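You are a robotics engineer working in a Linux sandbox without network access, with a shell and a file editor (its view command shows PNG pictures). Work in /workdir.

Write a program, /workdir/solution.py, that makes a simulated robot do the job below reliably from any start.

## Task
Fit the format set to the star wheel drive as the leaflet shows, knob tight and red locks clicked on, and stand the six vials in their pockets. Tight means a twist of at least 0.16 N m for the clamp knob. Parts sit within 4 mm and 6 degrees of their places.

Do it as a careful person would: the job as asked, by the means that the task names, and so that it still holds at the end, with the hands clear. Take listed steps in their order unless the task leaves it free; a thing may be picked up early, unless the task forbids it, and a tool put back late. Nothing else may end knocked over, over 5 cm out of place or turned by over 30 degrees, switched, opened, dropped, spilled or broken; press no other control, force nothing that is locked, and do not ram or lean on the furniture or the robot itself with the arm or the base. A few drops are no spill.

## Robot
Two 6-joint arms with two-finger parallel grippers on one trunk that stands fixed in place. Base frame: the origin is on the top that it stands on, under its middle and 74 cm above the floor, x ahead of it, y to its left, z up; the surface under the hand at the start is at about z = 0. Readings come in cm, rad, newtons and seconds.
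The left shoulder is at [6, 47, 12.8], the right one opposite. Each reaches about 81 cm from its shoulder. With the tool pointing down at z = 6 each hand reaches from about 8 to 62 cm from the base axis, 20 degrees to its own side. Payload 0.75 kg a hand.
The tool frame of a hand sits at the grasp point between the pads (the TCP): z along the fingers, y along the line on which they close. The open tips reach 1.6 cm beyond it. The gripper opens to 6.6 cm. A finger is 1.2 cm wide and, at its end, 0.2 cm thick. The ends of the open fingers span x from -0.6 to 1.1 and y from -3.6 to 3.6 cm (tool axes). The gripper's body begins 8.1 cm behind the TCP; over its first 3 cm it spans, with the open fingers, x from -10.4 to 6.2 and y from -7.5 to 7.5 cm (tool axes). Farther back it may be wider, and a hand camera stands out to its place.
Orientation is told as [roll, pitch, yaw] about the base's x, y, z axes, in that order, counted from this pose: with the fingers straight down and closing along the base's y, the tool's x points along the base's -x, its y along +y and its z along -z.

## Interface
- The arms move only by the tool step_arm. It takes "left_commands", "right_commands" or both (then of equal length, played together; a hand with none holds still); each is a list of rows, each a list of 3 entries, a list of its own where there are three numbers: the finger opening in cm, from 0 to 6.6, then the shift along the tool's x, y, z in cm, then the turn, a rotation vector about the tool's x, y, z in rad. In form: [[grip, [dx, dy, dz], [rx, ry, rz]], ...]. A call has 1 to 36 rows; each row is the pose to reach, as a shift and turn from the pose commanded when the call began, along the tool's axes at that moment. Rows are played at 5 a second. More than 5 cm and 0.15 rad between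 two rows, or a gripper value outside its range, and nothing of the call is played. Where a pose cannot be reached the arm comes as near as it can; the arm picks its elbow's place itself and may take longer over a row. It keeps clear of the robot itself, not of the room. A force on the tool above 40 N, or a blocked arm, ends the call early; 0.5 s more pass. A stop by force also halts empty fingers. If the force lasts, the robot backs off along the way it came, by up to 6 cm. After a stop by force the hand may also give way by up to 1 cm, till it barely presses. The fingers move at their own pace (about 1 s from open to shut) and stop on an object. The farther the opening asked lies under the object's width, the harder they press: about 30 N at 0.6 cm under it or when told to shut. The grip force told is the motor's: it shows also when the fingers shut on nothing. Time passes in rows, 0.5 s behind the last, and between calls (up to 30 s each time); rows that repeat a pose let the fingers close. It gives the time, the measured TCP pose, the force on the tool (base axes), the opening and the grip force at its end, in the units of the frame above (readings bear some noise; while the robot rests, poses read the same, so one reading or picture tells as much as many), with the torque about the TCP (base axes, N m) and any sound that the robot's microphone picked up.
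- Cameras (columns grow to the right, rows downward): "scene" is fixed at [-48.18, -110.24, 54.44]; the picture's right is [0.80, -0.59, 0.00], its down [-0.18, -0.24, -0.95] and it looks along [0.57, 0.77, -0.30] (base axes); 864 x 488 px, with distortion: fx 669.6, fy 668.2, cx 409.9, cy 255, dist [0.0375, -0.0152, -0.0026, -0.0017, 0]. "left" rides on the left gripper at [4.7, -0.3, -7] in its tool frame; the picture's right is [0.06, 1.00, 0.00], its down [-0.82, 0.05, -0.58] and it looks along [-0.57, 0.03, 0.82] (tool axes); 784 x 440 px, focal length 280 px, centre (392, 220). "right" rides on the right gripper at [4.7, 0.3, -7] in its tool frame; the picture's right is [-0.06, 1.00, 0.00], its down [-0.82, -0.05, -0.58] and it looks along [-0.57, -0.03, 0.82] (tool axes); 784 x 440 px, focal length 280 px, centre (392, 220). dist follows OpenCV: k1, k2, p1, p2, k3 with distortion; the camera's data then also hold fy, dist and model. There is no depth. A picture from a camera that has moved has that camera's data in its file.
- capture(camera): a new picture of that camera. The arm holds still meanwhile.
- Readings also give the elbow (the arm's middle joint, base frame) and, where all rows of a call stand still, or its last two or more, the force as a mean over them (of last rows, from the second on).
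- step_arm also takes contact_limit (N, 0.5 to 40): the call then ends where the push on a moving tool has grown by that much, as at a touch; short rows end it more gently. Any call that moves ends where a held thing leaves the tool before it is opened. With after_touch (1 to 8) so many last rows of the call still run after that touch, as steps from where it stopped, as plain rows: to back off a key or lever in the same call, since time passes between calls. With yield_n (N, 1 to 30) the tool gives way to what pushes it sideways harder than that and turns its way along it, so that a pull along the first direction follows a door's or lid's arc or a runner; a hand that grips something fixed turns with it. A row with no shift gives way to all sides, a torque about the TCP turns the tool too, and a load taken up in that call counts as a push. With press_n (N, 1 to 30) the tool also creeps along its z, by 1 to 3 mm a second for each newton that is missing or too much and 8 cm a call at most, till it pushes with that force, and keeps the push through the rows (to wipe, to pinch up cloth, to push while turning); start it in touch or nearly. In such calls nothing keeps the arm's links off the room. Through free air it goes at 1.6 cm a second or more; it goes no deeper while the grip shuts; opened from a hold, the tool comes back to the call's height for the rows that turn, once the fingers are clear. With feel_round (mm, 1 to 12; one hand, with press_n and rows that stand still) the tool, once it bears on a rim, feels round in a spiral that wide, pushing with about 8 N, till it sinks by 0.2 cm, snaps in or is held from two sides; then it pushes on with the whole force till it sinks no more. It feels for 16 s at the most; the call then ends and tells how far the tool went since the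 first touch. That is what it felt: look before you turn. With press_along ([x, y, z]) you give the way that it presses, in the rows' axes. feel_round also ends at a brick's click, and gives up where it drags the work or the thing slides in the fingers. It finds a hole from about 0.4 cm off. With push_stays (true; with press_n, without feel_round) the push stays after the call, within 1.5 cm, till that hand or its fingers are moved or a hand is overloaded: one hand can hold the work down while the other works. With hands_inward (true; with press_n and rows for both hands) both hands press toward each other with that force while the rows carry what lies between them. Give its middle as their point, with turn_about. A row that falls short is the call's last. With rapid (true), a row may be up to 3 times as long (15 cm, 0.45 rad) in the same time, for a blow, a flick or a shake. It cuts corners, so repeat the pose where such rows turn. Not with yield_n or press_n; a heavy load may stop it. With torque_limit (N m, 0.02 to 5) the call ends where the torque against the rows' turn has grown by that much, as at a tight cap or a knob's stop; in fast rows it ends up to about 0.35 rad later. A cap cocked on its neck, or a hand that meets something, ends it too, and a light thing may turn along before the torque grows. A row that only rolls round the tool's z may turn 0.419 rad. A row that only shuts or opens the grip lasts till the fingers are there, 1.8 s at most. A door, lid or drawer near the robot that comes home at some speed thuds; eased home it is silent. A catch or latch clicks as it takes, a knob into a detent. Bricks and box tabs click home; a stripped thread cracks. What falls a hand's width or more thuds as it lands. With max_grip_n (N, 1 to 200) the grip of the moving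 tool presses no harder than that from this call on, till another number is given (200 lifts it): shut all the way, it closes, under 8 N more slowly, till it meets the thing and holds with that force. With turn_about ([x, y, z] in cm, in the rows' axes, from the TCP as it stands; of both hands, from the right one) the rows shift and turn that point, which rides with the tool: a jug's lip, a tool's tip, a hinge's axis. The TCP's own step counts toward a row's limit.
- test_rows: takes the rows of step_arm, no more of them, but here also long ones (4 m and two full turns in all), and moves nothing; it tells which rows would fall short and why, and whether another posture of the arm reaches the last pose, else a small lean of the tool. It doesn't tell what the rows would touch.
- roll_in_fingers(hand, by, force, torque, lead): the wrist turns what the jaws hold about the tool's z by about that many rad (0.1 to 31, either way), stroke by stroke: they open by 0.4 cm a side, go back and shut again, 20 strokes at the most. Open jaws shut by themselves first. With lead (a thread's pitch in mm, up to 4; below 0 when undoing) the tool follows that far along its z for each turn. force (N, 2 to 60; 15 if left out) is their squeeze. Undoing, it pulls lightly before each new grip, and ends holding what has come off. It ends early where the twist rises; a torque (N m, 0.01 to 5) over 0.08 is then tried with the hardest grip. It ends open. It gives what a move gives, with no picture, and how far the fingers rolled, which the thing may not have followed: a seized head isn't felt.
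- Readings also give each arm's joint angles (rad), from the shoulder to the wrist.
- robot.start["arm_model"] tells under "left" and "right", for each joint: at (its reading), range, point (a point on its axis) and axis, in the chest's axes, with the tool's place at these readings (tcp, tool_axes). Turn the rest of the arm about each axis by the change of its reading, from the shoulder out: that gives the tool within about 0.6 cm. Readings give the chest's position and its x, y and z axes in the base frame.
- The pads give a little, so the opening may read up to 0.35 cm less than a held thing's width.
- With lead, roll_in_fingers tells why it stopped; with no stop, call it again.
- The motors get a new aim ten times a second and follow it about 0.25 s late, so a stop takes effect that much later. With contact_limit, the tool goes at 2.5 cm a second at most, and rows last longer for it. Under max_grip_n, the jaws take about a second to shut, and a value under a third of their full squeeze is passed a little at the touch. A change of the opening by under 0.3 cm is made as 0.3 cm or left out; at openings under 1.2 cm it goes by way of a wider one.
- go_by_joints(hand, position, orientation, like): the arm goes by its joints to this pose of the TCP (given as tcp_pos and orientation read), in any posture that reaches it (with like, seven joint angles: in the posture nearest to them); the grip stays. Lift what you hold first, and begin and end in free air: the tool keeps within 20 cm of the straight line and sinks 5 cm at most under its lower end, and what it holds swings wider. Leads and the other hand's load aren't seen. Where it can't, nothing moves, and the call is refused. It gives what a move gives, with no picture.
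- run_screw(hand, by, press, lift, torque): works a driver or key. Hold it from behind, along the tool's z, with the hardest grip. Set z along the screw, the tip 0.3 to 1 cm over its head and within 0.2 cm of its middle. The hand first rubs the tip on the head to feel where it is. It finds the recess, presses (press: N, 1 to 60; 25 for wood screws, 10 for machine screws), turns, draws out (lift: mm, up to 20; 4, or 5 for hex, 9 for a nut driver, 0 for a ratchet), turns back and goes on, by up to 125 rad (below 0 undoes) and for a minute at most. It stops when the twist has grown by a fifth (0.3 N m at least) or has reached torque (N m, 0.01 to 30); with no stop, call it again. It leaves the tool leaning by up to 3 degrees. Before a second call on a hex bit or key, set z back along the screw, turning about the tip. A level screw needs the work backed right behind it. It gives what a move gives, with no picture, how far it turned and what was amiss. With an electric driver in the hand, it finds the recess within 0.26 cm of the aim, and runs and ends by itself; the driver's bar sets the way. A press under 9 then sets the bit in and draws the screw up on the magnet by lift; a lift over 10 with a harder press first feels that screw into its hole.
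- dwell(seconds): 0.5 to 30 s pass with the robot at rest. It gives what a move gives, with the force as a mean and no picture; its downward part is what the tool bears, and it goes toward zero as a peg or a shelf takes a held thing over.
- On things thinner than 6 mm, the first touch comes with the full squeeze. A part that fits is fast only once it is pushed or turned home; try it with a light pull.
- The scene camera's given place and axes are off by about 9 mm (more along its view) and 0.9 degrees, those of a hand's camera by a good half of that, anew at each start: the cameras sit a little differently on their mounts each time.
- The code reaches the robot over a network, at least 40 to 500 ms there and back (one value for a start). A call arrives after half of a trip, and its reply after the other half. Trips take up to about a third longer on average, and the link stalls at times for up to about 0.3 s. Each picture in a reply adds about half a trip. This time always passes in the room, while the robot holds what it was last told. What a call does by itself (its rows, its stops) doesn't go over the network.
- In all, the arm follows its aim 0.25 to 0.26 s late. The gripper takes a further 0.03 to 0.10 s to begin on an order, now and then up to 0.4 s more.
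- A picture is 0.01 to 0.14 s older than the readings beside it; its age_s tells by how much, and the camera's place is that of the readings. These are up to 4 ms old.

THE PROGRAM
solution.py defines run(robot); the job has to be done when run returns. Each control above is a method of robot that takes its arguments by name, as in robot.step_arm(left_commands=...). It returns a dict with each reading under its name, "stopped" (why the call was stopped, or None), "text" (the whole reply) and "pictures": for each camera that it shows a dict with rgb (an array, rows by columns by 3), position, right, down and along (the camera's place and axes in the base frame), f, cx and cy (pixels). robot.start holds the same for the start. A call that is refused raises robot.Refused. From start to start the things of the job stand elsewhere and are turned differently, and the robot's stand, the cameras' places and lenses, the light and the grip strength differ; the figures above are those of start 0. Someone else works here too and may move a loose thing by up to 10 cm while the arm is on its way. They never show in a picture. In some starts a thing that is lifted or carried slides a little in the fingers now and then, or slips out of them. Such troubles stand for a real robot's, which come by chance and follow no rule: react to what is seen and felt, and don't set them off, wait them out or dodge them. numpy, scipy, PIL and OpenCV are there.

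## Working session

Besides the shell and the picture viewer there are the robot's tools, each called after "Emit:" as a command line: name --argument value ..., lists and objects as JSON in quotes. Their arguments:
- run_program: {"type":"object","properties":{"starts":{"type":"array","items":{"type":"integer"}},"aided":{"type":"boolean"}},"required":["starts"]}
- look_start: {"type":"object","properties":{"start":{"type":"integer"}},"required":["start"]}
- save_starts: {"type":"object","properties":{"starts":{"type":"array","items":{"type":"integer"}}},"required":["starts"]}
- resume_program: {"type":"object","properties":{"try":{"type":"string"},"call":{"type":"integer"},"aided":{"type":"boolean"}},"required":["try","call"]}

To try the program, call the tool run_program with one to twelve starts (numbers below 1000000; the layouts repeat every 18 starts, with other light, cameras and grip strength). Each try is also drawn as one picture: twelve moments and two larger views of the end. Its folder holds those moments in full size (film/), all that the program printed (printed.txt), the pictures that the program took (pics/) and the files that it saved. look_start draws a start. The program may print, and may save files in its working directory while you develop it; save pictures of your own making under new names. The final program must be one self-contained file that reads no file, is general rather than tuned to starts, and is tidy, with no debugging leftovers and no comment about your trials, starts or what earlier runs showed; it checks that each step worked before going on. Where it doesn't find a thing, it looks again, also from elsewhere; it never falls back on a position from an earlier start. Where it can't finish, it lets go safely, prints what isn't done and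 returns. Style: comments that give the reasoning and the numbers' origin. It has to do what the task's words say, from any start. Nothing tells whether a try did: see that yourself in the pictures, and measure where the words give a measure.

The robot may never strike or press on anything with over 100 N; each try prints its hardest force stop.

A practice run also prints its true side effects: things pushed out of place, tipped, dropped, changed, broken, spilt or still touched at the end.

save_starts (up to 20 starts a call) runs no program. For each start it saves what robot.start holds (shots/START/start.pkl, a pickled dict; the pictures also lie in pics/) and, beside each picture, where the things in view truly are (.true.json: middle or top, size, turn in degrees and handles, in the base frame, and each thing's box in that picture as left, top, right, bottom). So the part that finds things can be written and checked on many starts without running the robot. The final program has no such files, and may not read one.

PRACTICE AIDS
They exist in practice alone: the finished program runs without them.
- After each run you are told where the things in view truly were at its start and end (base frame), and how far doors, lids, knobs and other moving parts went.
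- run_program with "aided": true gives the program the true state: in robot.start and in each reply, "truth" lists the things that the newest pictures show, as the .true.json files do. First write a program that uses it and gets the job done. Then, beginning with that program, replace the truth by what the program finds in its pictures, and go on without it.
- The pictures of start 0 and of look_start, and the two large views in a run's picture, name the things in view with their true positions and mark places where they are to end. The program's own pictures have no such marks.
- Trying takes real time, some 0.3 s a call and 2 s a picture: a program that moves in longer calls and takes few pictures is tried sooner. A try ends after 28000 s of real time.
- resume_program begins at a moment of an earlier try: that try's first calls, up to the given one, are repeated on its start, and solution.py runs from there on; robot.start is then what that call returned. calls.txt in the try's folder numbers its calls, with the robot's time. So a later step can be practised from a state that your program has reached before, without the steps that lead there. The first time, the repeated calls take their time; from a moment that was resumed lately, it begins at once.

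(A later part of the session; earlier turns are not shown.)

Emit:
run_program --starts '[1,3,5,6,7,9,10,12,14,15]' --aided true

```text
start 1: the program ran to its end; ended at 993 s after 458 calls; force stops 0; side effects: none; picture: runs/019_start1/film.png
truly, at the start (base frame, cm): bronze thrust ring middle [63.6, 28.9, 0.4], turned 94.0 degrees; thick steel washer middle [47.1, 44.5, 0.4], turned 158.0 degrees; star wheel middle [26.9, 17.6, 1.1], turned -158.0 degrees; star wheel middle [47.2, 18.5, 1.1], turned -110.0 degrees; curved guide middle [27.1, -19.7, 0.7], turned -90.0 degrees; curved guide middle [39.5, -34.4, 0.7], turned -86.0 degrees; test vial middle [65.2, -30.4, 3.9], turned -154.0 degrees; test vial middle [59.3, -38.3, 3.9], turned 85.0 degrees; test vial middle [37.3, -45.3, 3.9], turned -163.0 degrees; test vial middle [21.8, -38.2, 3.9], turned 14.0 degrees; test vial middle [50.6, -18.4, 3.9], turned 26.0 degrees; test vial middle [55.0, -30.4, 3.9], turned -153.0 degrees; clamp knob middle [38.8, 41.3, 1.6], turned -146.0 degrees; quick lock middle [51.2, 0.0, 1.1], turned -66.0 degrees; quick lock middle [32.0, -26.8, 1.1], turned 33.0 degrees; quick lock middle [40.8, -22.1, 1.1], turned -96.0 degrees
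truly, at the end (base frame, cm): thick steel washer middle [38.0, -4.0, 6.8], turned 145.0 degrees; star wheel middle [38.0, -4.0, 5.3], turned -91.0 degrees; star wheel middle [38.0, -4.0, 3.1], turned -91.0 degrees; curved guide middle [38.0, 3.7, 3.5], turned 90.0 degrees; curved guide middle [38.0, -11.6, 3.5], turned -89.0 degrees; test vial middle [33.5, -8.3, 5.1], turned -154.0 degrees; test vial middle [42.5, -8.6, 5.1], turned -173.0 degrees; test vial middle [33.5, 0.7, 5.1], turned -32.0 degrees; test vial middle [38.1, 2.4, 5.1], turned 155.0 degrees; test vial middle [42.6, 0.5, 5.1], turned 39.0 degrees; test vial middle [37.9, -10.3, 5.1], turned -83.0 degrees; clamp knob middle [38.0, -4.0, 8.9], turned 128.0 degrees; quick lock middle [32.2, 3.4, 5.3], turned -37.0 degrees; quick lock middle [43.8, 3.4, 5.3], turned -102.0 degrees; quick lock middle [32.2, -11.4, 5.3], turned 41.0 degrees; quick lock middle [43.8, -11.4, 5.3], turned -84.0 degrees
real 1910 s; cpu 263 calls 458 pics 103

start 3: the program ran to its end; ended at 1080 s after 489 calls; force stops 1, the hardest at 40 N; side effects: none; picture: runs/019_start3/film.png
truly, at the start (base frame, cm): bronze thrust ring middle [57.0, 42.6, 0.4], turned 96.0 degrees; thick steel washer middle [49.3, 44.4, 0.4], turned 45.0 degrees; star wheel middle [12.1, 23.6, 1.1], turned 6.0 degrees; star wheel middle [42.2, 23.5, 1.1], turned -110.0 degrees; curved guide middle [31.4, -16.0, 0.7], turned 89.0 degrees; curved guide middle [32.3, -24.4, 0.7], turned -93.0 degrees; test vial middle [33.8, -34.1, 3.9], turned 108.0 degrees; test vial middle [53.7, -46.1, 3.9], turned -92.0 degrees; test vial middle [5.9, -32.9, 3.9], turned 31.0 degrees; test vial middle [46.3, -28.9, 3.9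], turned 110.0 degrees; test vial middle [12.4, -28.3, 3.9], turned -143.0 degrees; test vial middle [32.7, -44.8, 3.9], turned -64.0 degrees; clamp knob middle [32.5, 44.7, 1.6], turned 90.0 degrees; quick lock middle [46.0, -15.0, 1.1], turned 78.0 degrees; quick lock middle [46.8, 0.8, 1.1], turned -93.0 degrees; quick lock middle [17.4, -8.3, 1.1], turned 104.0 degrees
truly, at the end (base frame, cm): thick steel washer middle [33.1, 1.0, 6.8], turned -43.0 degrees; star wheel middle [33.0, 1.0, 5.3], turned 90.0 degrees; star wheel middle [33.0, 1.0, 3.1], turned -180.0 degrees; curved guide middle [33.0, -6.5, 3.5], turned -90.0 degrees; curved guide middle [33.0, 8.6, 3.5], turned 90.0 degrees; test vial middle [37.7, -3.5, 5.1], turned 151.0 degrees; test vial middle [37.6, 5.7, 5.1], turned -99.0 degrees; test vial middle [28.6, -3.4, 5.1], turned 144.0 degrees; test vial middle [28.4, 5.6, 5.1], turned -177.0 degrees; test vial middle [33.0, 7.4, 5.1], turned -123.0 degrees; test vial middle [33.1, -5.3, 5.1], turned -43.0 degrees; clamp knob middle [33.0, 1.0, 8.9], turned 127.0 degrees; quick lock middle [38.8, -6.4, 5.3], turned 10.0 degrees; quick lock middle [27.2, 8.4, 5.3], turned -74.0 degrees; quick lock middle [38.8, 8.4, 5.3], turned 111.0 degrees; quick lock middle [27.2, -6.4, 5.3], turned 86.0 degrees
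real 1971 s; cpu 315 calls 489 pics 114

start 5: the program ran to its end; ended at 1009 s after 452 calls; force stops 0; side effects: none; picture: runs/019_start5/film.png
truly, at the start (base frame, cm): bronze thrust ring middle [25.5, -8.1, 1.6], turned 44.0 degrees; thick steel washer middle [54.8, 23.8, 0.4], turned -57.0 degrees; star wheel middle [18.0, 18.1, 1.1], turned 175.0 degrees; star wheel middle [37.2, 18.5, 1.1], turned -110.0 degrees; curved guide middle [31.9, -22.9, 0.7], turned -94.0 degrees; curved guide middle [18.7, -48.0, 0.7], turned 176.0 degrees; test vial middle [49.1, -37.8, 3.9], turned 24.0 degrees; test vial middle [33.1, -35.4, 3.9], turned -48.0 degrees; test vial middle [17.5, -24.6, 3.9], turned -75.0 degrees; test vial middle [49.4, -30.8, 3.9], turned -70.0 degrees; test vial middle [20.7, -34.3, 3.9], turned -141.0 degrees; test vial middle [43.4, -52.7, 3.9], turned -94.0 degrees; clamp knob middle [32.5, 34.4, 2.8], turned 95.0 degrees; quick lock middle [14.2, 33.3, 1.1], turned 174.0 degrees; quick lock middle [9.8, 2.9, 1.1], turned -115.0 degrees; quick lock middle [0.1, -14.7, 1.1], turned 178.0 degrees
truly, at the end (base frame, cm): thick steel washer middle [27.9, -4.0, 6.8], turned -84.0 degrees; star wheel middle [28.0, -4.0, 5.3], turned 178.0 degrees; star wheel middle [28.0, -4.0, 3.1], turned -93.0 degrees; curved guide middle [28.0, 3.6, 3.5], turned 90.0 degrees; curved guide middle [27.9, -11.6, 3.5], turned -90.0 degrees; test vial middle [27.8, -10.4, 5.1], turned 50.0 degrees; test vial middle [23.5, 0.7, 5.1], turned 55.0 degrees; test vial middle [32.8, 0.6, 5.1], turned -76.0 degrees; test vial middle [23.1, -8.3, 5.1], turned -132.0 degrees; test vial middle [28.2, 2.5, 5.1], turned -65.0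 degrees; test vial middle [32.4, -8.6, 5.1], turned 20.0 degrees; clamp knob middle [28.0, -4.0, 8.9], turned -174.0 degrees; quick lock middle [33.8, -11.4, 5.3], turned -177.0 degrees; quick lock middle [22.2, -11.4, 5.3], turned -90.0 degrees; quick lock middle [33.8, 3.4, 5.3], turned -179.0 degrees; quick lock middle [22.2, 3.4, 5.3], turned 153.0 degrees
real 1828 s; cpu 247 calls 452 pics 102

start 6: the program ran to its end; ended at 1016 s after 435 calls; force stops 20, the hardest at 45 N; side effects: none; picture: runs/019_start6/film.png
truly, at the start (base frame, cm): bronze thrust ring middle [60.2, 42.7, 0.4], turned 54.0 degrees; thick steel washer middle [34.9, -1.4, 1.6], turned -106.0 degrees; star wheel middle [16.4, 16.3, 1.1], turned 169.0 degrees; star wheel middle [47.2, 18.5, 1.1], turned -110.0 degrees; curved guide middle [38.0, -23.7, 0.7], turned -90.0 degrees; curved guide middle [37.6, -33.0, 0.7], turned -92.0 degrees; test vial middle [18.3, -30.4, 3.9], turned 1.0 degrees; test vial middle [38.5, -40.7, 3.9], turned -70.0 degrees; test vial middle [7.6, -17.9, 3.9], turned 152.0 degrees; test vial middle [32.2, -41.2, 3.9], turned 6.0 degrees; test vial middle [50.7, -41.2, 3.9], turned 37.0 degrees; clamp knob middle [27.9, 38.6, 1.6], turned -126.0 degrees; quick lock middle [24.4, -14.5, 1.1], turned -116.0 degrees; quick lock middle [23.7, -6.9, 1.1], turned -58.0 degrees; quick lock middle [15.6, -8.1, 1.1], turned -24.0 degrees; quick lock middle [14.7, -19.7, 1.1], turned 100.0 degrees
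truly, at the end (base frame, cm): thick steel washer middle [38.0, -3.9, 6.8], turned -83.0 degrees; star wheel middle [38.0, -4.0, 5.3], turned 180.0 degrees; star wheel middle [38.0, -4.0, 3.1], turned -90.0 degrees; curved guide middle [38.0, 3.6, 3.5], turned 90.0 degrees; curved guide middle [38.0, -11.5, 3.5], turned -90.0 degrees; test vial middle [18.3, -30.4, 3.9], turned 1.0 degrees; test vial middle [38.5, -40.7, 3.9], turned -70.0 degrees; test vial middle [7.6, -17.9, 3.9], turned 152.0 degrees; test vial middle [32.2, -41.2, 3.9], turned 6.0 degrees; test vial middle [50.7, -41.2, 3.9], turned 37.0 degrees; clamp knob middle [38.0, -4.0, 8.9], turned 163.0 degrees; quick lock middle [24.4, -14.5, 1.1], turned -116.0 degrees; quick lock middle [43.8, 3.4, 5.3], turned -26.0 degrees; quick lock middle [32.2, 3.4, 5.3], turned 81.0 degrees; quick lock middle [14.7, -19.7, 1.1], turned 100.0 degrees; hub board middle [42.5, 32.5, 0.9], turned -90.0 degrees
real 1892 s; cpu 253 calls 435 pics 87

start 7: the program ran to its end; ended at 952 s after 471 calls; force stops 20, the hardest at 44 N; side effects: none; picture: runs/019_start7/film.png
truly, at the start (base frame, cm): bronze thrust ring middle [48.9, 39.4, 1.3], turned -10.0 degrees; thick steel washer middle [32.6, 38.3, 0.4], turned 171.0 degrees; star wheel middle [28.7, 22.6, 1.1], turned -74.0 degrees; star wheel middle [47.2, 18.5, 1.1], turned -110.0 degrees; curved guide middle [33.6, -22.9, 0.7], turned -93.0 degrees; curved guide middle [38.0, -30.2, 0.7], turned -90.0 degrees; test vial middle [17.9, -38.2, 3.9], turned -173.0 degrees; test vial middle [46.0, -37.5, 3.9], turned 175.0 degrees; test vial middle [19.3, -19.7, 3.9], turned -32.0 degrees; test vial middle [11.9, -19.7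, 3.9], turned 12.0 degrees; test vial middle [23.5, -45.2, 3.9], turned -123.0 degrees; test vial middle [19.4, -32.6, 3.9], turned -94.0 degrees; clamp knob middle [56.2, 41.3, 1.6], turned -38.0 degrees; quick lock middle [50.0, -0.3, 1.1], turned -39.0 degrees; quick lock middle [25.2, -1.6, 1.1], turned -138.0 degrees; quick lock middle [50.9, -12.5, 1.1], turned -174.0 degrees
truly, at the end (base frame, cm): thick steel washer middle [38.0, -4.1, 6.8], turned -154.0 degrees; star wheel middle [38.0, -4.0, 5.3], turned 0.0 degrees; star wheel middle [38.0, -4.0, 3.1], turned -90.0 degrees; curved guide middle [37.9, -11.6, 3.5], turned -90.0 degrees; curved guide middle [38.0, 3.5, 3.5], turned 90.0 degrees; test vial middle [17.9, -38.2, 3.9], turned -173.0 degrees; test vial middle [46.0, -37.5, 3.9], turned 175.0 degrees; test vial middle [19.3, -19.7, 3.9], turned -32.0 degrees; test vial middle [11.9, -19.7, 3.9], turned 12.0 degrees; test vial middle [23.5, -45.2, 3.9], turned -123.0 degrees; test vial middle [19.4, -32.6, 3.9], turned -94.0 degrees; clamp knob middle [38.0, -4.0, 8.9], turned -13.0 degrees; quick lock middle [24.5, -7.6, 1.1], turned -38.0 degrees; quick lock middle [32.2, -11.4, 5.3], turned -114.0 degrees; quick lock middle [43.8, 3.4, 5.3], turned -98.0 degrees; quick lock middle [32.2, 3.4, 5.3], turned 113.0 degrees
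real 1882 s; cpu 260 calls 471 pics 95

start 9: the program ran to its end; ended at 957 s after 460 calls; force stops 0; side effects: none; picture: runs/019_start9/film.png
truly, at the start (base frame, cm): bronze thrust ring middle [63.2, 27.8, 0.4], turned 78.0 degrees; thick steel washer middle [31.6, 42.8, 0.4], turned 91.0 degrees; star wheel middle [19.4, 16.5, 1.1], turned 176.0 degrees; star wheel middle [47.2, 18.5, 1.1], turned -110.0 degrees; curved guide middle [61.2, -42.4, 0.7], turned 155.0 degrees; curved guide middle [23.3, -42.7, 0.7], turned 122.0 degrees; test vial middle [27.5, -21.4, 3.9], turned -39.0 degrees; test vial middle [23.2, -8.7, 3.9], turned -124.0 degrees; test vial middle [47.2, -21.1, 3.9], turned 120.0 degrees; test vial middle [38.4, -31.0, 3.9], turned 177.0 degrees; test vial middle [34.8, -24.2, 3.9], turned 108.0 degrees; test vial middle [40.7, -46.4, 3.9], turned 150.0 degrees; clamp knob middle [32.9, 35.6, 2.8], turned 11.0 degrees; quick lock middle [22.9, -15.1, 1.1], turned 133.0 degrees; quick lock middle [49.6, -3.0, 1.1], turned 113.0 degrees; quick lock middle [41.3, -24.3, 1.1], turned -109.0 degrees
truly, at the end (base frame, cm): thick steel washer middle [38.0, -4.0, 6.8], turned 160.0 degrees; star wheel middle [38.0, -4.0, 5.3], turned 88.0 degrees; star wheel middle [38.0, -4.0, 3.1], turned -91.0 degrees; curved guide middle [38.0, -11.6, 3.5], turned -89.0 degrees; curved guide middle [38.0, 3.6, 3.5], turned 91.0 degrees; test vial middle [33.6, 0.6, 5.1], turned 36.0 degrees; test vial middle [38.1, 2.4, 5.1], turned -110.0 degrees; test vial middle [42.8, 0.6, 5.1], turned 164.0 degrees; test vial middle [37.8, -10.3, 5.1], turned -169.0 degrees; test vial middle [42.5, -8.6, 5.1], turned 167.0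 degrees; test vial middle [33.4, -8.3, 5.1], turned 149.0 degrees; clamp knob middle [38.0, -4.0, 8.9], turned 8.0 degrees; quick lock middle [43.8, 3.4, 5.3], turned 94.0 degrees; quick lock middle [32.2, -11.4, 5.3], turned 93.0 degrees; quick lock middle [32.2, 3.4, 5.3], turned 78.0 degrees; quick lock middle [43.8, -11.4, 5.3], turned -135.0 degrees
real 1829 s; cpu 241 calls 460 pics 105

start 10: the program ran to its end; ended at 1031 s after 492 calls; force stops 1, the hardest at 40 N; side effects: none; picture: runs/019_start10/film.png
truly, at the start (base frame, cm): bronze thrust ring middle [21.0, 42.1, 0.4], turned -12.0 degrees; thick steel washer middle [30.5, 53.4, 0.4], turned -69.0 degrees; star wheel middle [26.6, 26.9, 1.1], turned -138.0 degrees; star wheel middle [47.2, 28.5, 1.1], turned -110.0 degrees; curved guide middle [38.6, -32.5, 0.7], turned 105.0 degrees; curved guide middle [36.0, -16.9, 0.7], turned -86.0 degrees; test vial middle [25.0, -41.2, 3.9], turned 3.0 degrees; test vial middle [24.1, -3.6, 3.9], turned -26.0 degrees; test vial middle [17.1, -7.6, 3.9], turned -27.0 degrees; test vial middle [50.6, -20.5, 3.9], turned -54.0 degrees; test vial middle [65.0, -27.0, 3.9], turned 7.0 degrees; test vial middle [18.6, -18.9, 3.9], turned 21.0 degrees; clamp knob middle [35.7, 8.6, 2.8], turned -149.0 degrees; quick lock middle [48.8, -4.5, 1.1], turned -45.0 degrees; quick lock middle [22.4, 1.7, 1.1], turned -92.0 degrees; quick lock middle [50.0, 13.1, 1.1], turned -50.0 degrees
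truly, at the end (base frame, cm): thick steel washer middle [38.0, 6.0, 6.8], turned -84.0 degrees; star wheel middle [38.0, 6.0, 5.3], turned -90.0 degrees; star wheel middle [38.0, 6.0, 3.1], turned -90.0 degrees; curved guide middle [38.0, 13.6, 3.5], turned 89.0 degrees; curved guide middle [38.0, -1.6, 3.5], turned -90.0 degrees; test vial middle [33.5, 10.5, 5.1], turned 44.0 degrees; test vial middle [42.4, 10.6, 5.1], turned -51.0 degrees; test vial middle [37.9, 12.4, 5.1], turned -12.0 degrees; test vial middle [42.7, 1.5, 5.1], turned -10.0 degrees; test vial middle [33.5, 1.6, 5.1], turned 22.0 degrees; test vial middle [38.0, -0.3, 5.1], turned 24.0 degrees; clamp knob middle [38.0, 6.0, 8.9], turned -174.0 degrees; quick lock middle [32.2, 13.4, 5.3], turned 23.0 degrees; quick lock middle [32.2, -1.4, 5.3], turned -141.0 degrees; quick lock middle [43.8, 13.4, 5.3], turned -9.0 degrees; quick lock middle [43.8, -1.4, 5.3], turned -62.0 degrees
real 1973 s; cpu 308 calls 492 pics 112

start 12: the program ran to its end; ended at 1046 s after 494 calls; force stops 0; side effects: none; picture: runs/019_start12/film.png
truly, at the start (base frame, cm): bronze thrust ring middle [35.5, 44.7, 0.4], turned -103.0 degrees; thick steel washer middle [17.4, 2.7, 0.4], turned -172.0 degrees; star wheel middle [22.2, 22.6, 1.1], turned 10.0 degrees; star wheel middle [47.2, 18.5, 1.1], turned -110.0 degrees; curved guide middle [39.4, -22.3, 0.7], turned -96.0 degrees; curved guide middle [38.8, -33.8, 0.7], turned -76.0 degrees; test vial middle [52.7, -44.5, 3.9], turned -56.0 degrees; test vial middle [38.0, -43.2, 3.9], turned -137.0 degrees; test vial middle [14.4, -8.0, 3.9], turned -18.0 degrees; test vial middle [64.3, -32.6, 3.9], turned -36.0 degrees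; test vial middle [20.1, -39.8, 3.9], turned -61.0 degrees; test vial middle [51.2, -14.5, 3.9], turned -142.0 degrees; clamp knob middle [30.0, 35.8, 1.8], turned -123.0 degrees; quick lock middle [26.3, 10.4, 1.1], turned -104.0 degrees; quick lock middle [22.3, -28.0, 1.1], turned -57.0 degrees; quick lock middle [23.9, -16.0, 1.1], turned 164.0 degrees
truly, at the end (base frame, cm): thick steel washer middle [38.0, -3.9, 6.8], turned -175.0 degrees; star wheel middle [38.0, -4.0, 5.3], turned 92.0 degrees; star wheel middle [38.0, -4.0, 3.1], turned -178.0 degrees; curved guide middle [38.0, 3.6, 3.5], turned 90.0 degrees; curved guide middle [38.0, -11.6, 3.5], turned -89.0 degrees; test vial middle [42.7, -8.4, 5.1], turned 47.0 degrees; test vial middle [38.3, -10.2, 5.1], turned -114.0 degrees; test vial middle [37.8, 2.4, 5.1], turned -17.0 degrees; test vial middle [33.6, -8.5, 5.1], turned -29.0 degrees; test vial middle [33.4, 0.5, 5.1], turned 48.0 degrees; test vial middle [42.5, 0.8, 5.1], turned -145.0 degrees; clamp knob middle [38.0, -4.0, 8.9], turned 7.0 degrees; quick lock middle [43.8, 3.4, 5.3], turned -42.0 degrees; quick lock middle [32.2, -11.4, 5.3], turned -59.0 degrees; quick lock middle [43.8, -11.4, 5.3], turned 113.0 degrees; quick lock middle [32.2, 3.4, 5.3], turned -155.0 degrees
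real 1896 s; cpu 246 calls 494 pics 113

start 14: the program ran to its end; ended at 803 s after 335 calls; force stops 0; side effects: none; picture: runs/019_start14/film.png
truly, at the start (base frame, cm): bronze thrust ring middle [40.5, 47.8, 0.4], turned 21.0 degrees; thick steel washer middle [32.0, 47.5, 0.4], turned -53.0 degrees; star wheel middle [14.7, 15.6, 1.1], turned -102.0 degrees; star wheel middle [42.2, 23.5, 1.1], turned -110.0 degrees; curved guide middle [36.3, -17.6, 0.7], turned -91.0 degrees; curved guide middle [33.0, -25.2, 0.7], turned -90.0 degrees; test vial middle [37.1, -46.2, 3.9], turned 68.0 degrees; test vial middle [58.4, -39.1, 3.9], turned 23.0 degrees; test vial middle [47.6, -25.4, 3.9], turned -154.0 degrees; test vial middle [23.3, -32.0, 3.9], turned 134.0 degrees; test vial middle [43.9, -32.9, 3.9], turned 24.0 degrees; test vial middle [60.2, -31.4, 3.9], turned 28.0 degrees; clamp knob middle [21.0, 35.3, 1.6], turned 162.0 degrees; quick lock middle [45.9, 11.1, 1.1], turned -146.0 degrees; quick lock middle [1.9, -7.3, 1.1], turned -64.0 degrees; quick lock middle [2.7, -25.7, 1.1], turned -143.0 degrees
truly, at the end (base frame, cm): thick steel washer middle [33.0, 1.0, 6.8], turned -53.0 degrees; star wheel middle [33.0, 1.0, 5.3], turned -90.0 degrees; star wheel middle [33.0, 1.0, 3.1], turned -90.0 degrees; curved guide middle [33.0, 8.5, 3.5], turned 90.0 degrees; curved guide middle [33.0, -6.5, 3.5], turned -90.0 degrees; test vial middle [37.1, -46.2, 3.9], turned 68.0 degrees; test vial middle [58.4, -39.1, 3.9], turned 23.0 degrees; test vial middle [47.6, -25.4, 3.9], turned -154.0 degrees; test vial middle [23.3, -32.0, 3.9], turned 134.0 degrees; test vial middle [43.9, -32.9, 3.9], turned 24.0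 degrees; test vial middle [60.2, -31.4, 3.9], turned 28.0 degrees; clamp knob middle [33.0, 1.0, 8.9], turned 6.0 degrees; quick lock middle [38.8, 8.4, 5.3], turned -22.0 degrees; quick lock middle [1.9, -7.3, 1.1], turned -65.0 degrees; quick lock middle [27.2, -6.4, 5.3], turned -157.0 degrees; quick lock middle [27.2, 8.4, 5.3], turned -52.0 degrees
real 1637 s; cpu 232 calls 329 pics 76

start 15: the program ran to its end; ended at 1079 s after 459 calls; force stops 0; side effects: none; picture: runs/019_start15/film.png
truly, at the start (base frame, cm): bronze thrust ring middle [43.2, 43.9, 1.4], turned -164.0 degrees; thick steel washer middle [32.4, -2.5, 1.6], turned -4.0 degrees; star wheel middle [24.5, 25.3, 1.1], turned 88.0 degrees; star wheel middle [41.5, 25.7, 1.1], turned -112.0 degrees; curved guide middle [27.8, -14.8, 0.7], turned -98.0 degrees; curved guide middle [36.3, -28.9, 0.7], turned -70.0 degrees; test vial middle [46.1, -17.7, 3.9], turned -73.0 degrees; test vial middle [20.6, -34.9, 3.9], turned -168.0 degrees; test vial middle [40.0, -39.2, 3.9], turned -11.0 degrees; test vial middle [17.0, -23.8, 3.9], turned 136.0 degrees; test vial middle [56.4, -27.6, 3.9], turned -160.0 degrees; test vial middle [49.9, -37.6, 3.9], turned -26.0 degrees; clamp knob middle [19.8, 38.7, 1.6], turned 100.0 degrees; quick lock middle [12.6, -9.4, 1.1], turned 70.0 degrees; quick lock middle [14.0, 25.6, 1.1], turned -27.0 degrees; quick lock middle [14.3, -0.3, 1.1], turned -169.0 degrees
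truly, at the end (base frame, cm): thick steel washer middle [33.0, 1.1, 6.8], turned -9.0 degrees; star wheel middle [33.0, 1.0, 5.3], turned 90.0 degrees; star wheel middle [33.0, 1.0, 3.1], turned 180.0 degrees; curved guide middle [33.0, 8.6, 3.5], turned 91.0 degrees; curved guide middle [33.0, -6.6, 3.5], turned -90.0 degrees; test vial middle [37.7, 5.6, 5.1], turned -44.0 degrees; test vial middle [28.5, 5.6, 5.1], turned -98.0 degrees; test vial middle [33.1, -5.3, 5.1], turned 27.0 degrees; test vial middle [33.1, 7.4, 5.1], turned 150.0 degrees; test vial middle [28.6, -3.4, 5.1], turned -158.0 degrees; test vial middle [37.6, -3.5, 5.1], turned 52.0 degrees; clamp knob middle [33.0, 1.0, 8.9], turned 68.0 degrees; quick lock middle [27.2, -6.4, 5.3], turned 60.0 degrees; quick lock middle [38.8, 8.4, 5.3], turned 21.0 degrees; quick lock middle [27.2, 8.4, 5.3], turned -173.0 degrees; quick lock middle [38.8, -6.4, 5.3], turned -86.0 degrees
real 1944 s; cpu 278 calls 459 pics 106
```

```bash
cd /workdir/dev; python3 sm.py 19 6 | head -150
```

```text
#### 019_start6
survey t193 cpu187 [38.5 -4.9 -1.1] missing []
 |bron67 Twar Tbrl d |star102 Tstl d |star122 Tstr d |wash140 Twar d |knob156 Tknl Tknr Hp50[-1.8 -3.8 0.6 -0.7 -1.8 -1.1] d screw False 3 strokes | 0.10@2.3 | ''
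 seen p52  q0.80 n85 [-0.2 -0.1 3.7 -0.5 0.4 -1.0]
 knob: it isn't fast
 Tknr d
 [call 238 step_arm stopped: stopped in row 15 (right hand): the torque grew by the amount asked; the commanded pose is now the measured one ]
 screw True 5 strokes | -0.34S@0.3 0.30@0.3 '' |guid244 Tgur Tgul d |guid274 Tgur Tgur d |lock304 Tlol d cT0 |lock320 Tlol d
 [call 336 step_arm stopped: stopped in row 3 (left hand): the force on the tool passed its limit at 40 N (the readings are from after the stop); the commanded pose is now the measured one ]
 [call 339 step_arm stopped: stopped in row 2 (left hand): the force on the tool passed its limit at 42 N (the readings are from after the stop); the commanded pose is now the measured one ]
 [call 340 step_arm stopped: stopped in row 5 (left hand): the force on the tool passed its limit at 40 N (the readings are from after the stop); the commanded pose is now the measured one ]
 [call 341 step_arm stopped: stopped in row 5 (left hand): the force on the tool passed its limit at 42 N (the readings are from after the stop); the commanded pose is now the measured one ]
 cF11
 lock: it isn't fast
 Tlol d
 [call 359 step_arm stopped: stopped in row 2 (left hand): the force on the tool passed its limit at 40 N (the readings are from after the stop); the commanded pose is now the measured one ]
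 [call 361 step_arm stopped: stopped in row 2 (left hand): the force on the tool passed its limit at 40 N (the readings are from after the stop); the commanded pose is now the measured one ]
 [call 362 step_arm stopped: stopped in row 5 (left hand): the force on the tool passed its limit at 40 N (the readings are from after the stop); the commanded pose is now the measured one ]
 cF11
 lock: it isn't fast
 Tlol d
 [call 381 step_arm stopped: stopped in row 2 (left hand): the force on the tool passed its limit at 40 N (the readings are from after the stop); the commanded pose is now the measured one ]
 [call 382 step_arm stopped: stopped in row 5 (left hand): the force on the tool passed its limit at 40 N (the readings are from after the stop); the commanded pose is now the measured one ]
 [call 383 step_arm stopped: stopped in row 5 (left hand): the force on the tool passed its limit at 40 N (the readings are from after the stop); the commanded pose is now the measured one ]
 [call 384 step_arm stopped: stopped in row 5 (left hand): the force on the tool passed its limit at 40 N (the readings are from after the stop); the commanded pose is now the measured one ]
 [call 385 step_arm stopped: stopped in row 5 (left hand): the force on the tool passed its limit at 40 N (the readings are from after the stop); the commanded pose is now the measured one ]
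 cF11
 lock: it isn't fast
 Tlol d
 [call 404 step_arm stopped: stopped in row 2 (left hand): the force on the tool passed its limit at 40 N (the readings are from after the stop); the commanded pose is now the measured one ]
 [call 405 step_arm stopped: stopped in row 5 (left hand): the force on the tool passed its limit at 40 N (the readings are from after the stop); the commanded pose is now the measured one ]
 [call 406 step_arm stopped: stopped in row 5 (left hand): the force on the tool passed its limit at 42 N (the readings are from after the stop); the commanded pose is now the measured one ]
 [call 407 step_arm stopped: stopped in row 5 (left hand): the force on the tool passed its limit at 45 N (the readings are from after the stop); the commanded pose is now the measured one ]
 cF11
 lock: it isn't fast
 Tlol d
 [call 425 step_arm stopped: stopped in row 3 (left hand): the force on the tool passed its limit at 40 N (the readings are from after the stop); the commanded pose is now the measured one ]
 [call 426 step_arm stopped: stopped in row 5 (left hand): the force on the tool passed its limit at 40 N (the readings are from after the stop); the commanded pose is now the measured one ]
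 [call 428 step_arm stopped: stopped in row 2 (left hand): the force on the tool passed its limit at 40 N (the readings are from after the stop); the commanded pose is now the measured one ]
 [call 429 step_arm stopped: stopped in row 5 (left hand): the force on the tool passed its limit at 40 N (the readings are from after the stop); the commanded pose is now the measured one ]
 cF11
 lock: it isn't fast
 giving up: the lock could not be fitted
 not done: lock, lock, lock, vial, vial, vial, vial, vial, vial
 end t1016 cpu253 heard [.]
```

```bash
cd /workdir; wc -l src/*.py; cat src/m_job.py
```

```text
   85 src/a_geom.py
  133 src/b_shape.py
  135 src/c_parts.py
  173 src/d_vision.py
  264 src/e_arm.py
   72 src/f_calib.py
  136 src/g_bench.py
  147 src/g_find.py
  169 src/h_plan.py
  127 src/i_travel.py
  131 src/j_cell.py
  326 src/m_job.py
 1898 total
# ---------------------------------------------------------------- the job

TIGHT = 0.26         # N m over the free run: the 0.16 that is asked, and the 0.1 that the wrist's friction may hide
VIAL_TOP = 8.6       # the hand looks for a part from over the highest loose thing, a standing vial


class Job(Cell):
    def __init__(self, robot):
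        super().__init__(robot)
        self.seats = []

    # -- handling a part

    def take(self, move):
        """Looks at the part from close by, and shuts the fingers on it if it is still where the plan has it."""
        arm, thing, planned = move.arm, move.thing, move.thing.X
        self.travel(arm, stand_off(arm, self.bench.bodies(), planned @ move.grasp, VIAL_TOP), opening=OPEN)
        view = arm.look()
        for kind in dict.fromkeys([thing.kind, VIAL]):
            update(self.bench, [view], kind)
        step = gap(thing.X, planned)
        if thing.lost or norm(step[:3]) > 1.5 or norm(step[3:]) > 0.3:
            raise Trouble('it is not where it was')
        if clearances(self.bench.bodies(without=thing), thing.X @ move.grasp, hand_points(move.opening)).min() < -0.3:
            raise Trouble('something is in the way now')
        self.travel(arm, thing.X @ move.grasp, opening=move.opening)
        stopped = arm.set_grip(0)['stopped']
        arm.width = move.width
        if stopped or not arm.grips:
            arm.set_grip(move.opening)
            raise Trouble('the fingers missed it')
        arm.load, arm.hold = thing, inv(arm.tool) @ thing.X

    def check_hold(self, arm):
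        """Measures how the part sits in the fingers; it may have slid, or turned about the pads."""
        kind, view = arm.load.kind, arm.look()
        if not arm.grips:
            raise Trouble('it has slipped out of the fingers')
        pad = pose([0.3, 0, FINGER_TIP - kind.depth])
        spins = np.linspace(-0.12, 0.12, 5) * (4 if kind is KNOB else 1) if kind.period else [0]
        turned = [pad @ pose(R=ry(pitch)) @ inv(pad) @ arm.hold @ pose(R=rz(spin))
                  for pitch in np.arange(-0.4, 0.41, 0.1) for spin in spins]
        poses = [view.tool @ pose([x, 0, z]) @ H for x in np.arange(-1, 1.1, 0.2) for z in np.arange(-0.8, 1.3, 0.2) for H in turned]
        sigma = [0.2, 0.1, 0.2, 0.02, 0.1, 0.03]
        screens = self.bench.screens(without=arm.load)
        fits = [Fit([view], kind.model, X, sigma, screens, axes=view.tool[:3, :3])
                for X in [view.tool @ arm.hold, *best_places(view, kind.model, poses, 3, 5)]]
        # As a rule it hasn't moved, so another place has to fit clearly better.
        fit = max(fits, key=lambda fit: fit.quality + 0.04 * (fit is fits[0]))
        if fit.quality < 0.35:
            raise Trouble('it is not to be seen in the fingers')
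        arm.hold = inv(view.tool) @ fit.X
        return view

    def back_off(self, arm):
        self.travel(arm, stand_off(arm, self.bench.bodies(), arm.tool, SAFE_HEIGHT), rise=3.5)

    def let_go(self, arm, X, opening):
        """Leaves the part at X, and backs off to where the camera sees it."""
        arm.relax()
        arm.set_grip(opening)
        arm.load.X, arm.load = X, None
        self.back_off(arm)
        arm.set_grip(OPEN)

    def put_down(self, arm, X):
        """Sets the part down at X with a light touch."""
        self.travel(arm, lifted(X, 3) @ inv(arm.hold), rise=4)
        with contextlib.suppress(Trouble):
            self.check_hold(arm)
        if not arm.grips:
            raise Trouble('it has slipped out of the fingers')
        arm.move(lifted(X, 1) @ inv(arm.hold), 1.5)
        arm.sink(lifted(X, -0.3) @ inv(arm.hold), 0.5)
        self.let_go(arm, X, min(arm.width + 1.1, OPEN))

    def free_hand(self):
        """After trouble: puts back what the hand still holds, or notes where it fell, and lifts the hand."""
        arm = self.out
        if arm.load and arm.grips:
            return self.put_down(arm, arm.load.X)
        if arm.load:
            arm.load.X, arm.load.lost = lifted(arm.held, -arm.load.kind.lowest(arm.held)[2]), True
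            arm.load = None
        if arm.grip == 0:
            arm.relax()
            arm.set_grip(min(arm.opening + 1.1, OPEN))
        if apply(arm.tool, UP * FINGER_TIP)[2] < VIAL_TOP - 1:
            self.back_off(arm)

    # -- fitting a part

    def aim(self, view, seat, goal):
        """The goal, set right by what this very picture shows of the plate, or for a vial of the upper wheel."""
        arm, wheel = view.arm, self.seats[2].thing if seat.kind is VIAL else None
        model, X = (WHEEL.model, wheel.X) if wheel else (PLATE, self.bench.drive)
        screens = [(t.kind.solid, t.X) for t in self.bench.things if t.fitted and t is not wheel]
        fit = Fit([view], model, X, [0.1, 0.1, 0.03, 0.002, 0.002, 0.02 if wheel else 0.004],
                  screens + [(seat.kind.solid, view.tool @ arm.hold)])
        if fit.quality < 0.5:
            return goal
        shift = apply(fit.X @ inv(X), goal[:3, 3]) - goal[:3, 3]
        return nudge(goal, np.r_[shift[:2], 0, 0, 0, gap(fit.X, X)[5]])

    def descend(self, arm, seat, goal):
        """Lowers the part a cm at a time, so that it never presses with much over 5 N; where it catches, it is rubbed in."""
        twist = 0.02 * (seat.kind in (WHEEL, GUIDE))
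        bottom = goal[2, 3] - 0.4
        while arm.grips:
            before = arm.held[2, 3]
            aim = max(min(before - 1, seat.mouth - 0.6), bottom)
            arm.sink(lifted(goal, aim - goal[2, 3]) @ inv(arm.hold), 0.4)
            caught = min(before, seat.mouth) - 0.3
            for reach, rows in ((0.2, 18), (0.35, 36)):
                if arm.held[2, 3] > caught and not self.is_down(arm, seat):
                    arm.rub(goal, reach, rows, twist)
            if arm.held[2, 3] > caught or aim == bottom and self.is_down(arm, seat):
                return

    @staticmethod
    def is_down(arm, seat):
        """Heights are good to 0.25 cm. A lock stops 0.5 cm short until it is pressed, and the knob enters by only 0.5."""
        return arm.held[2, 3] < seat.X[2, 3] + {LOCK: 0.9, KNOB: 0.3}.get(seat.kind, 0.5)

    def insert(self, arm, seat, goal):
        def over(height):
            return lifted(goal, height - goal[2, 3]) @ inv(arm.hold)

        entered = norm(gap(arm.held, goal)[:2]) < 0.4 and arm.held[2, 3] < seat.mouth - 0.3
        for attempt in range(3):
            if attempt:
                arm.relax()
                arm.move(lifted(arm.tool, seat.top + 1.5 - arm.held[2, 3]), 1.5)
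            elif not entered:
                self.travel(arm, over(seat.top + 1.5), rise=4)
            if attempt or not entered:
                aimed = self.aim(self.check_hold(arm), seat, goal)
                if not arm.reaches(over(goal[2, 3]), 59):
                    raise Trouble('it has turned too far in the fingers')
                if seat.top > seat.mouth or norm(gap(arm.held, goal)[:2]) > 0.5:
                    arm.move(lifted(aimed, seat.top + 0.8 - goal[2, 3]) @ inv(arm.hold), 1.5)
                arm.move(lifted(aimed, seat.mouth + 0.4 - goal[2, 3]) @ inv(arm.hold), 1.5)
            arm.heard = ''
            self.descend(arm, seat, goal if entered and not attempt else aimed)
            # The arm's height alone doesn't tell, as the part may have been pushed up between the fingers.
            self.check_hold(arm)
            if self.is_down(arm, seat):
                return
        arm.relax()
        arm.move(lifted(arm.tool, seat.top + 1.5 - arm.held[2, 3]), 1.5)
        raise Trouble("it doesn't go in")

    @staticmethod
    def click(arm):
        """Presses a lock home, with 2 N more at each step; it takes about 10."""
        over = arm.held
        for force in range(6, 27, 2):
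            if 'snap' in arm.heard or 'click' in arm.heard:
                return True
            arm.glide(arm.bearing_down(over, force), rest=1)
        return False

    @staticmethod
    def centre_grip(move):
        """The wrist turns only about the tool's own axis, so a knob that has slid in the fingers is taken anew."""
        arm = move.arm
        if norm(apply(arm.hold, [[0, 0, 0], [0, 0, KNOB.height]])[:, :2], axis=1).max() > 0.25:
            arm.relax()
            arm.set_grip(move.opening)
            arm.move(move.thing.X @ move.grasp, 0.5)
            arm.set_grip(0)

    def screw(self, arm, opening):
        """Turns the knob on, stroke by stroke, until the twist says that it is tight.

        Six turns lie between the thread's start and the washer. The fingers go back by whole sixths of a
        turn, so that they meet the lobes alike each time.
        """
        free = []
        for stroke in range(14):
            if arm.q[5] < 2.0:
                stopped = arm.roll(2.3 - arm.q[5], 0.25, torque_limit=0.12)['stopped']
                if not stopped:
                    free.append(arm.twist)
            # A stop by torque springs back, so the last bit goes in small steps that don't stop.
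            running = np.median(free) if free else 0.1
            for step in range(20):
                if arm.q[5] > 2.9 or not (stopped and step < 5 or arm.twist > running + 0.05):
                    break
                arm.roll(0.06, 0.06)
                if arm.twist > running + TIGHT:
                    return True
            if arm.q[5] > 1.0:
                arm.relax()
                arm.set_grip(opening)
                arm.roll(-pi / 3 * ((arm.q[5] + 2.95) // (pi / 3)), 0.4)
                arm.set_grip(0)
                if not arm.grips:
                    break
        return False

    def fit(self, move, seat):
        """Brings the part that the hand has taken into its seat, makes it fast, lets go and checks that it sits."""
        arm, thing, goal, fast = move.arm, move.thing, move.goal, True
        self.insert(arm, seat, goal)
        if seat.kind is LOCK:
            fast = self.click(arm)
        if seat.kind is KNOB:
            # From now on the knob hangs on its thread and must not be lifted.
            thing.X, arm.load = spun_like(goal, arm.held), None
            self.centre_grip(move)
            fast = self.screw(arm, move.opening)
            arm.load, goal = thing, lifted(goal, KNOB_HOME - KNOB_START)
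        self.let_go(arm, goal, move.opening)
        view = arm.look()
        X = self.seen_at(view, thing)
        thing.lost = X is None
        if thing.lost:
            raise Trouble('it is not in its seat')
        # The task allows 4 mm and 6 degrees.
        thing.X, step = X, gap(X, goal)
        if norm(step[:2]) > 0.4 or abs(step[2]) > 0.4 or lean_of(X) > 0.1:
            raise Trouble("it doesn't sit as it should")
        if not fast:
            raise Trouble("it isn't fast")
        # Only the turn about its axis is free; the rest is known better from the seat.
        thing.X, thing.fitted, seat.thing = spun_like(goal, X), True, thing
        self.follow_wheel(view)

    def seen_at(self, view, thing):
        """A part's pose as the picture shows it, or None if it isn't about where it was left."""
        kind, screens = thing.kind, self.bench.screens(without=thing)
        spins = np.arange(0, pi / 3, 0.15) if kind is KNOB else [0]
        fit = max((Fit([view], kind.model, thing.X @ pose(R=rz(spin)), [0.1, 0.1, 0.15, 0.015, 0.015, 0.05], screens)
                   for spin in spins), key=lambda fit: fit.quality * (fit.count > 20))
        return fit.X if fit.quality > 0.4 else None

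    def follow_wheel(self, view):
        """The wheels have 3 degrees of play on the shaft, so the pockets are taken from how the upper one stands now.

        The vials are aimed a little toward the middle of the play, so that they don't push the wheels farther out.
        """
        wheel, drive = self.seats[2].thing, self.bench.drive
        X = self.seen_at(view, wheel) if wheel else None
        if X is not None:
            wheel.X = spun_like(wheel.X, X)
            turn = wrap(heading(X[:3, 0]) - heading(drive[:3, 0]), pi / 4)
            for seat, turned in zip(self.seats, seats_on(drive @ pose(R=rz(0.7 * turn)))):
                if seat.kind is VIAL:
                    seat.X = turned.X

    # -- the order of things

    def next_move(self, seat, whim):
        """The next move toward filling a seat, and whether it is the last one."""
        def aside(thing, shunned=()):
            own_seat = next(s for s in self.seats if s.kind is thing.kind and not s.thing)
            return Planner(self.arms, self.bench, thing, whim, shunned).stopover(own_seat)

        loose = [t for t in self.bench.loose() if not t.lost]
        in_the_way = [t for t in loose if self.bench.in_the_way(t)]
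        move = cheapest(aside(t) for t in in_the_way if t.kind is not seat.kind)
        if move:
            return move, False
        things = [t for t in in_the_way if t.kind is seat.kind] or [t for t in loose if t.kind is seat.kind]
        if not things:
            raise Trouble('it is not to be found')
        direct = cheapest(Planner(self.arms, self.bench, t, whim).to_seat(seat) for t in things)
        if direct and direct.cost < 10 + 2 * whim:
            return direct, True
        # Setting a part down on the way costs time, but both moves may then be easy ones.
        move = cheapest(aside(t) for t in things)
        if direct and (not move or direct.cost < move.cost + 3):
            return direct, True
        # Where the fingers can't get at a part, a neighbour makes room.
        neighbours = [t for t in loose if t not in things and min(norm(t.middle - u.middle) for u in things) < HAND_SPAN]
        neighbours.sort(key=lambda t: min(norm(t.middle - u.middle) for u in things))
        move = move or next(filter(None, (aside(t, things) for t in neighbours)), None)
        if not move:
            raise Trouble('no hand can get at it')
        return move, False

    def fill(self, seat):
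        troubles = 0
        for _ in range(16):
            try:
                self.free_hand()
                for kind in KINDS:
                    # A lost part of another kind is sought once, as it may now stand in the way.
                    if any(t.lost and (kind is seat.kind or not t.sought) for t in self.bench.loose(kind)):
                        self.search(kind)
                move, last = self.next_move(seat, troubles // 2 * 2)
                self.take(move)
                if last:
                    return self.fit(move, seat)
                self.put_down(move.arm, move.goal)
            except Trouble as trouble:
                print(f'{seat.kind.name}: {trouble}')
                troubles += 1
                if troubles == 5:
                    break
        raise Trouble(f'the {seat.kind.name} could not be fitted')

    def do(self):
        self.survey()
        self.seats = seats_on(self.bench.drive)
        for seat in self.seats:
            self.fill(seat)

    def finish(self):
        """Empties the hand, takes it to its rest and tells what is left undone."""
        if self.out:
            for step in (self.free_hand, self.free_hand, lambda: self.travel(self.out, self.rest_pose(self.out), opening=OPEN)):
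                with contextlib.suppress(Trouble):
                    step()
        left = [seat.kind.name for seat in self.seats if not seat.thing] if self.seats else ['everything']
        print('not done: ' + ', '.join(left) if left else 'the format set is fitted')


def run(robot):
    job = Job(robot)
    try:
        job.do()
    except Trouble as trouble:
        print(f'giving up: {trouble}')
    job.finish()
```

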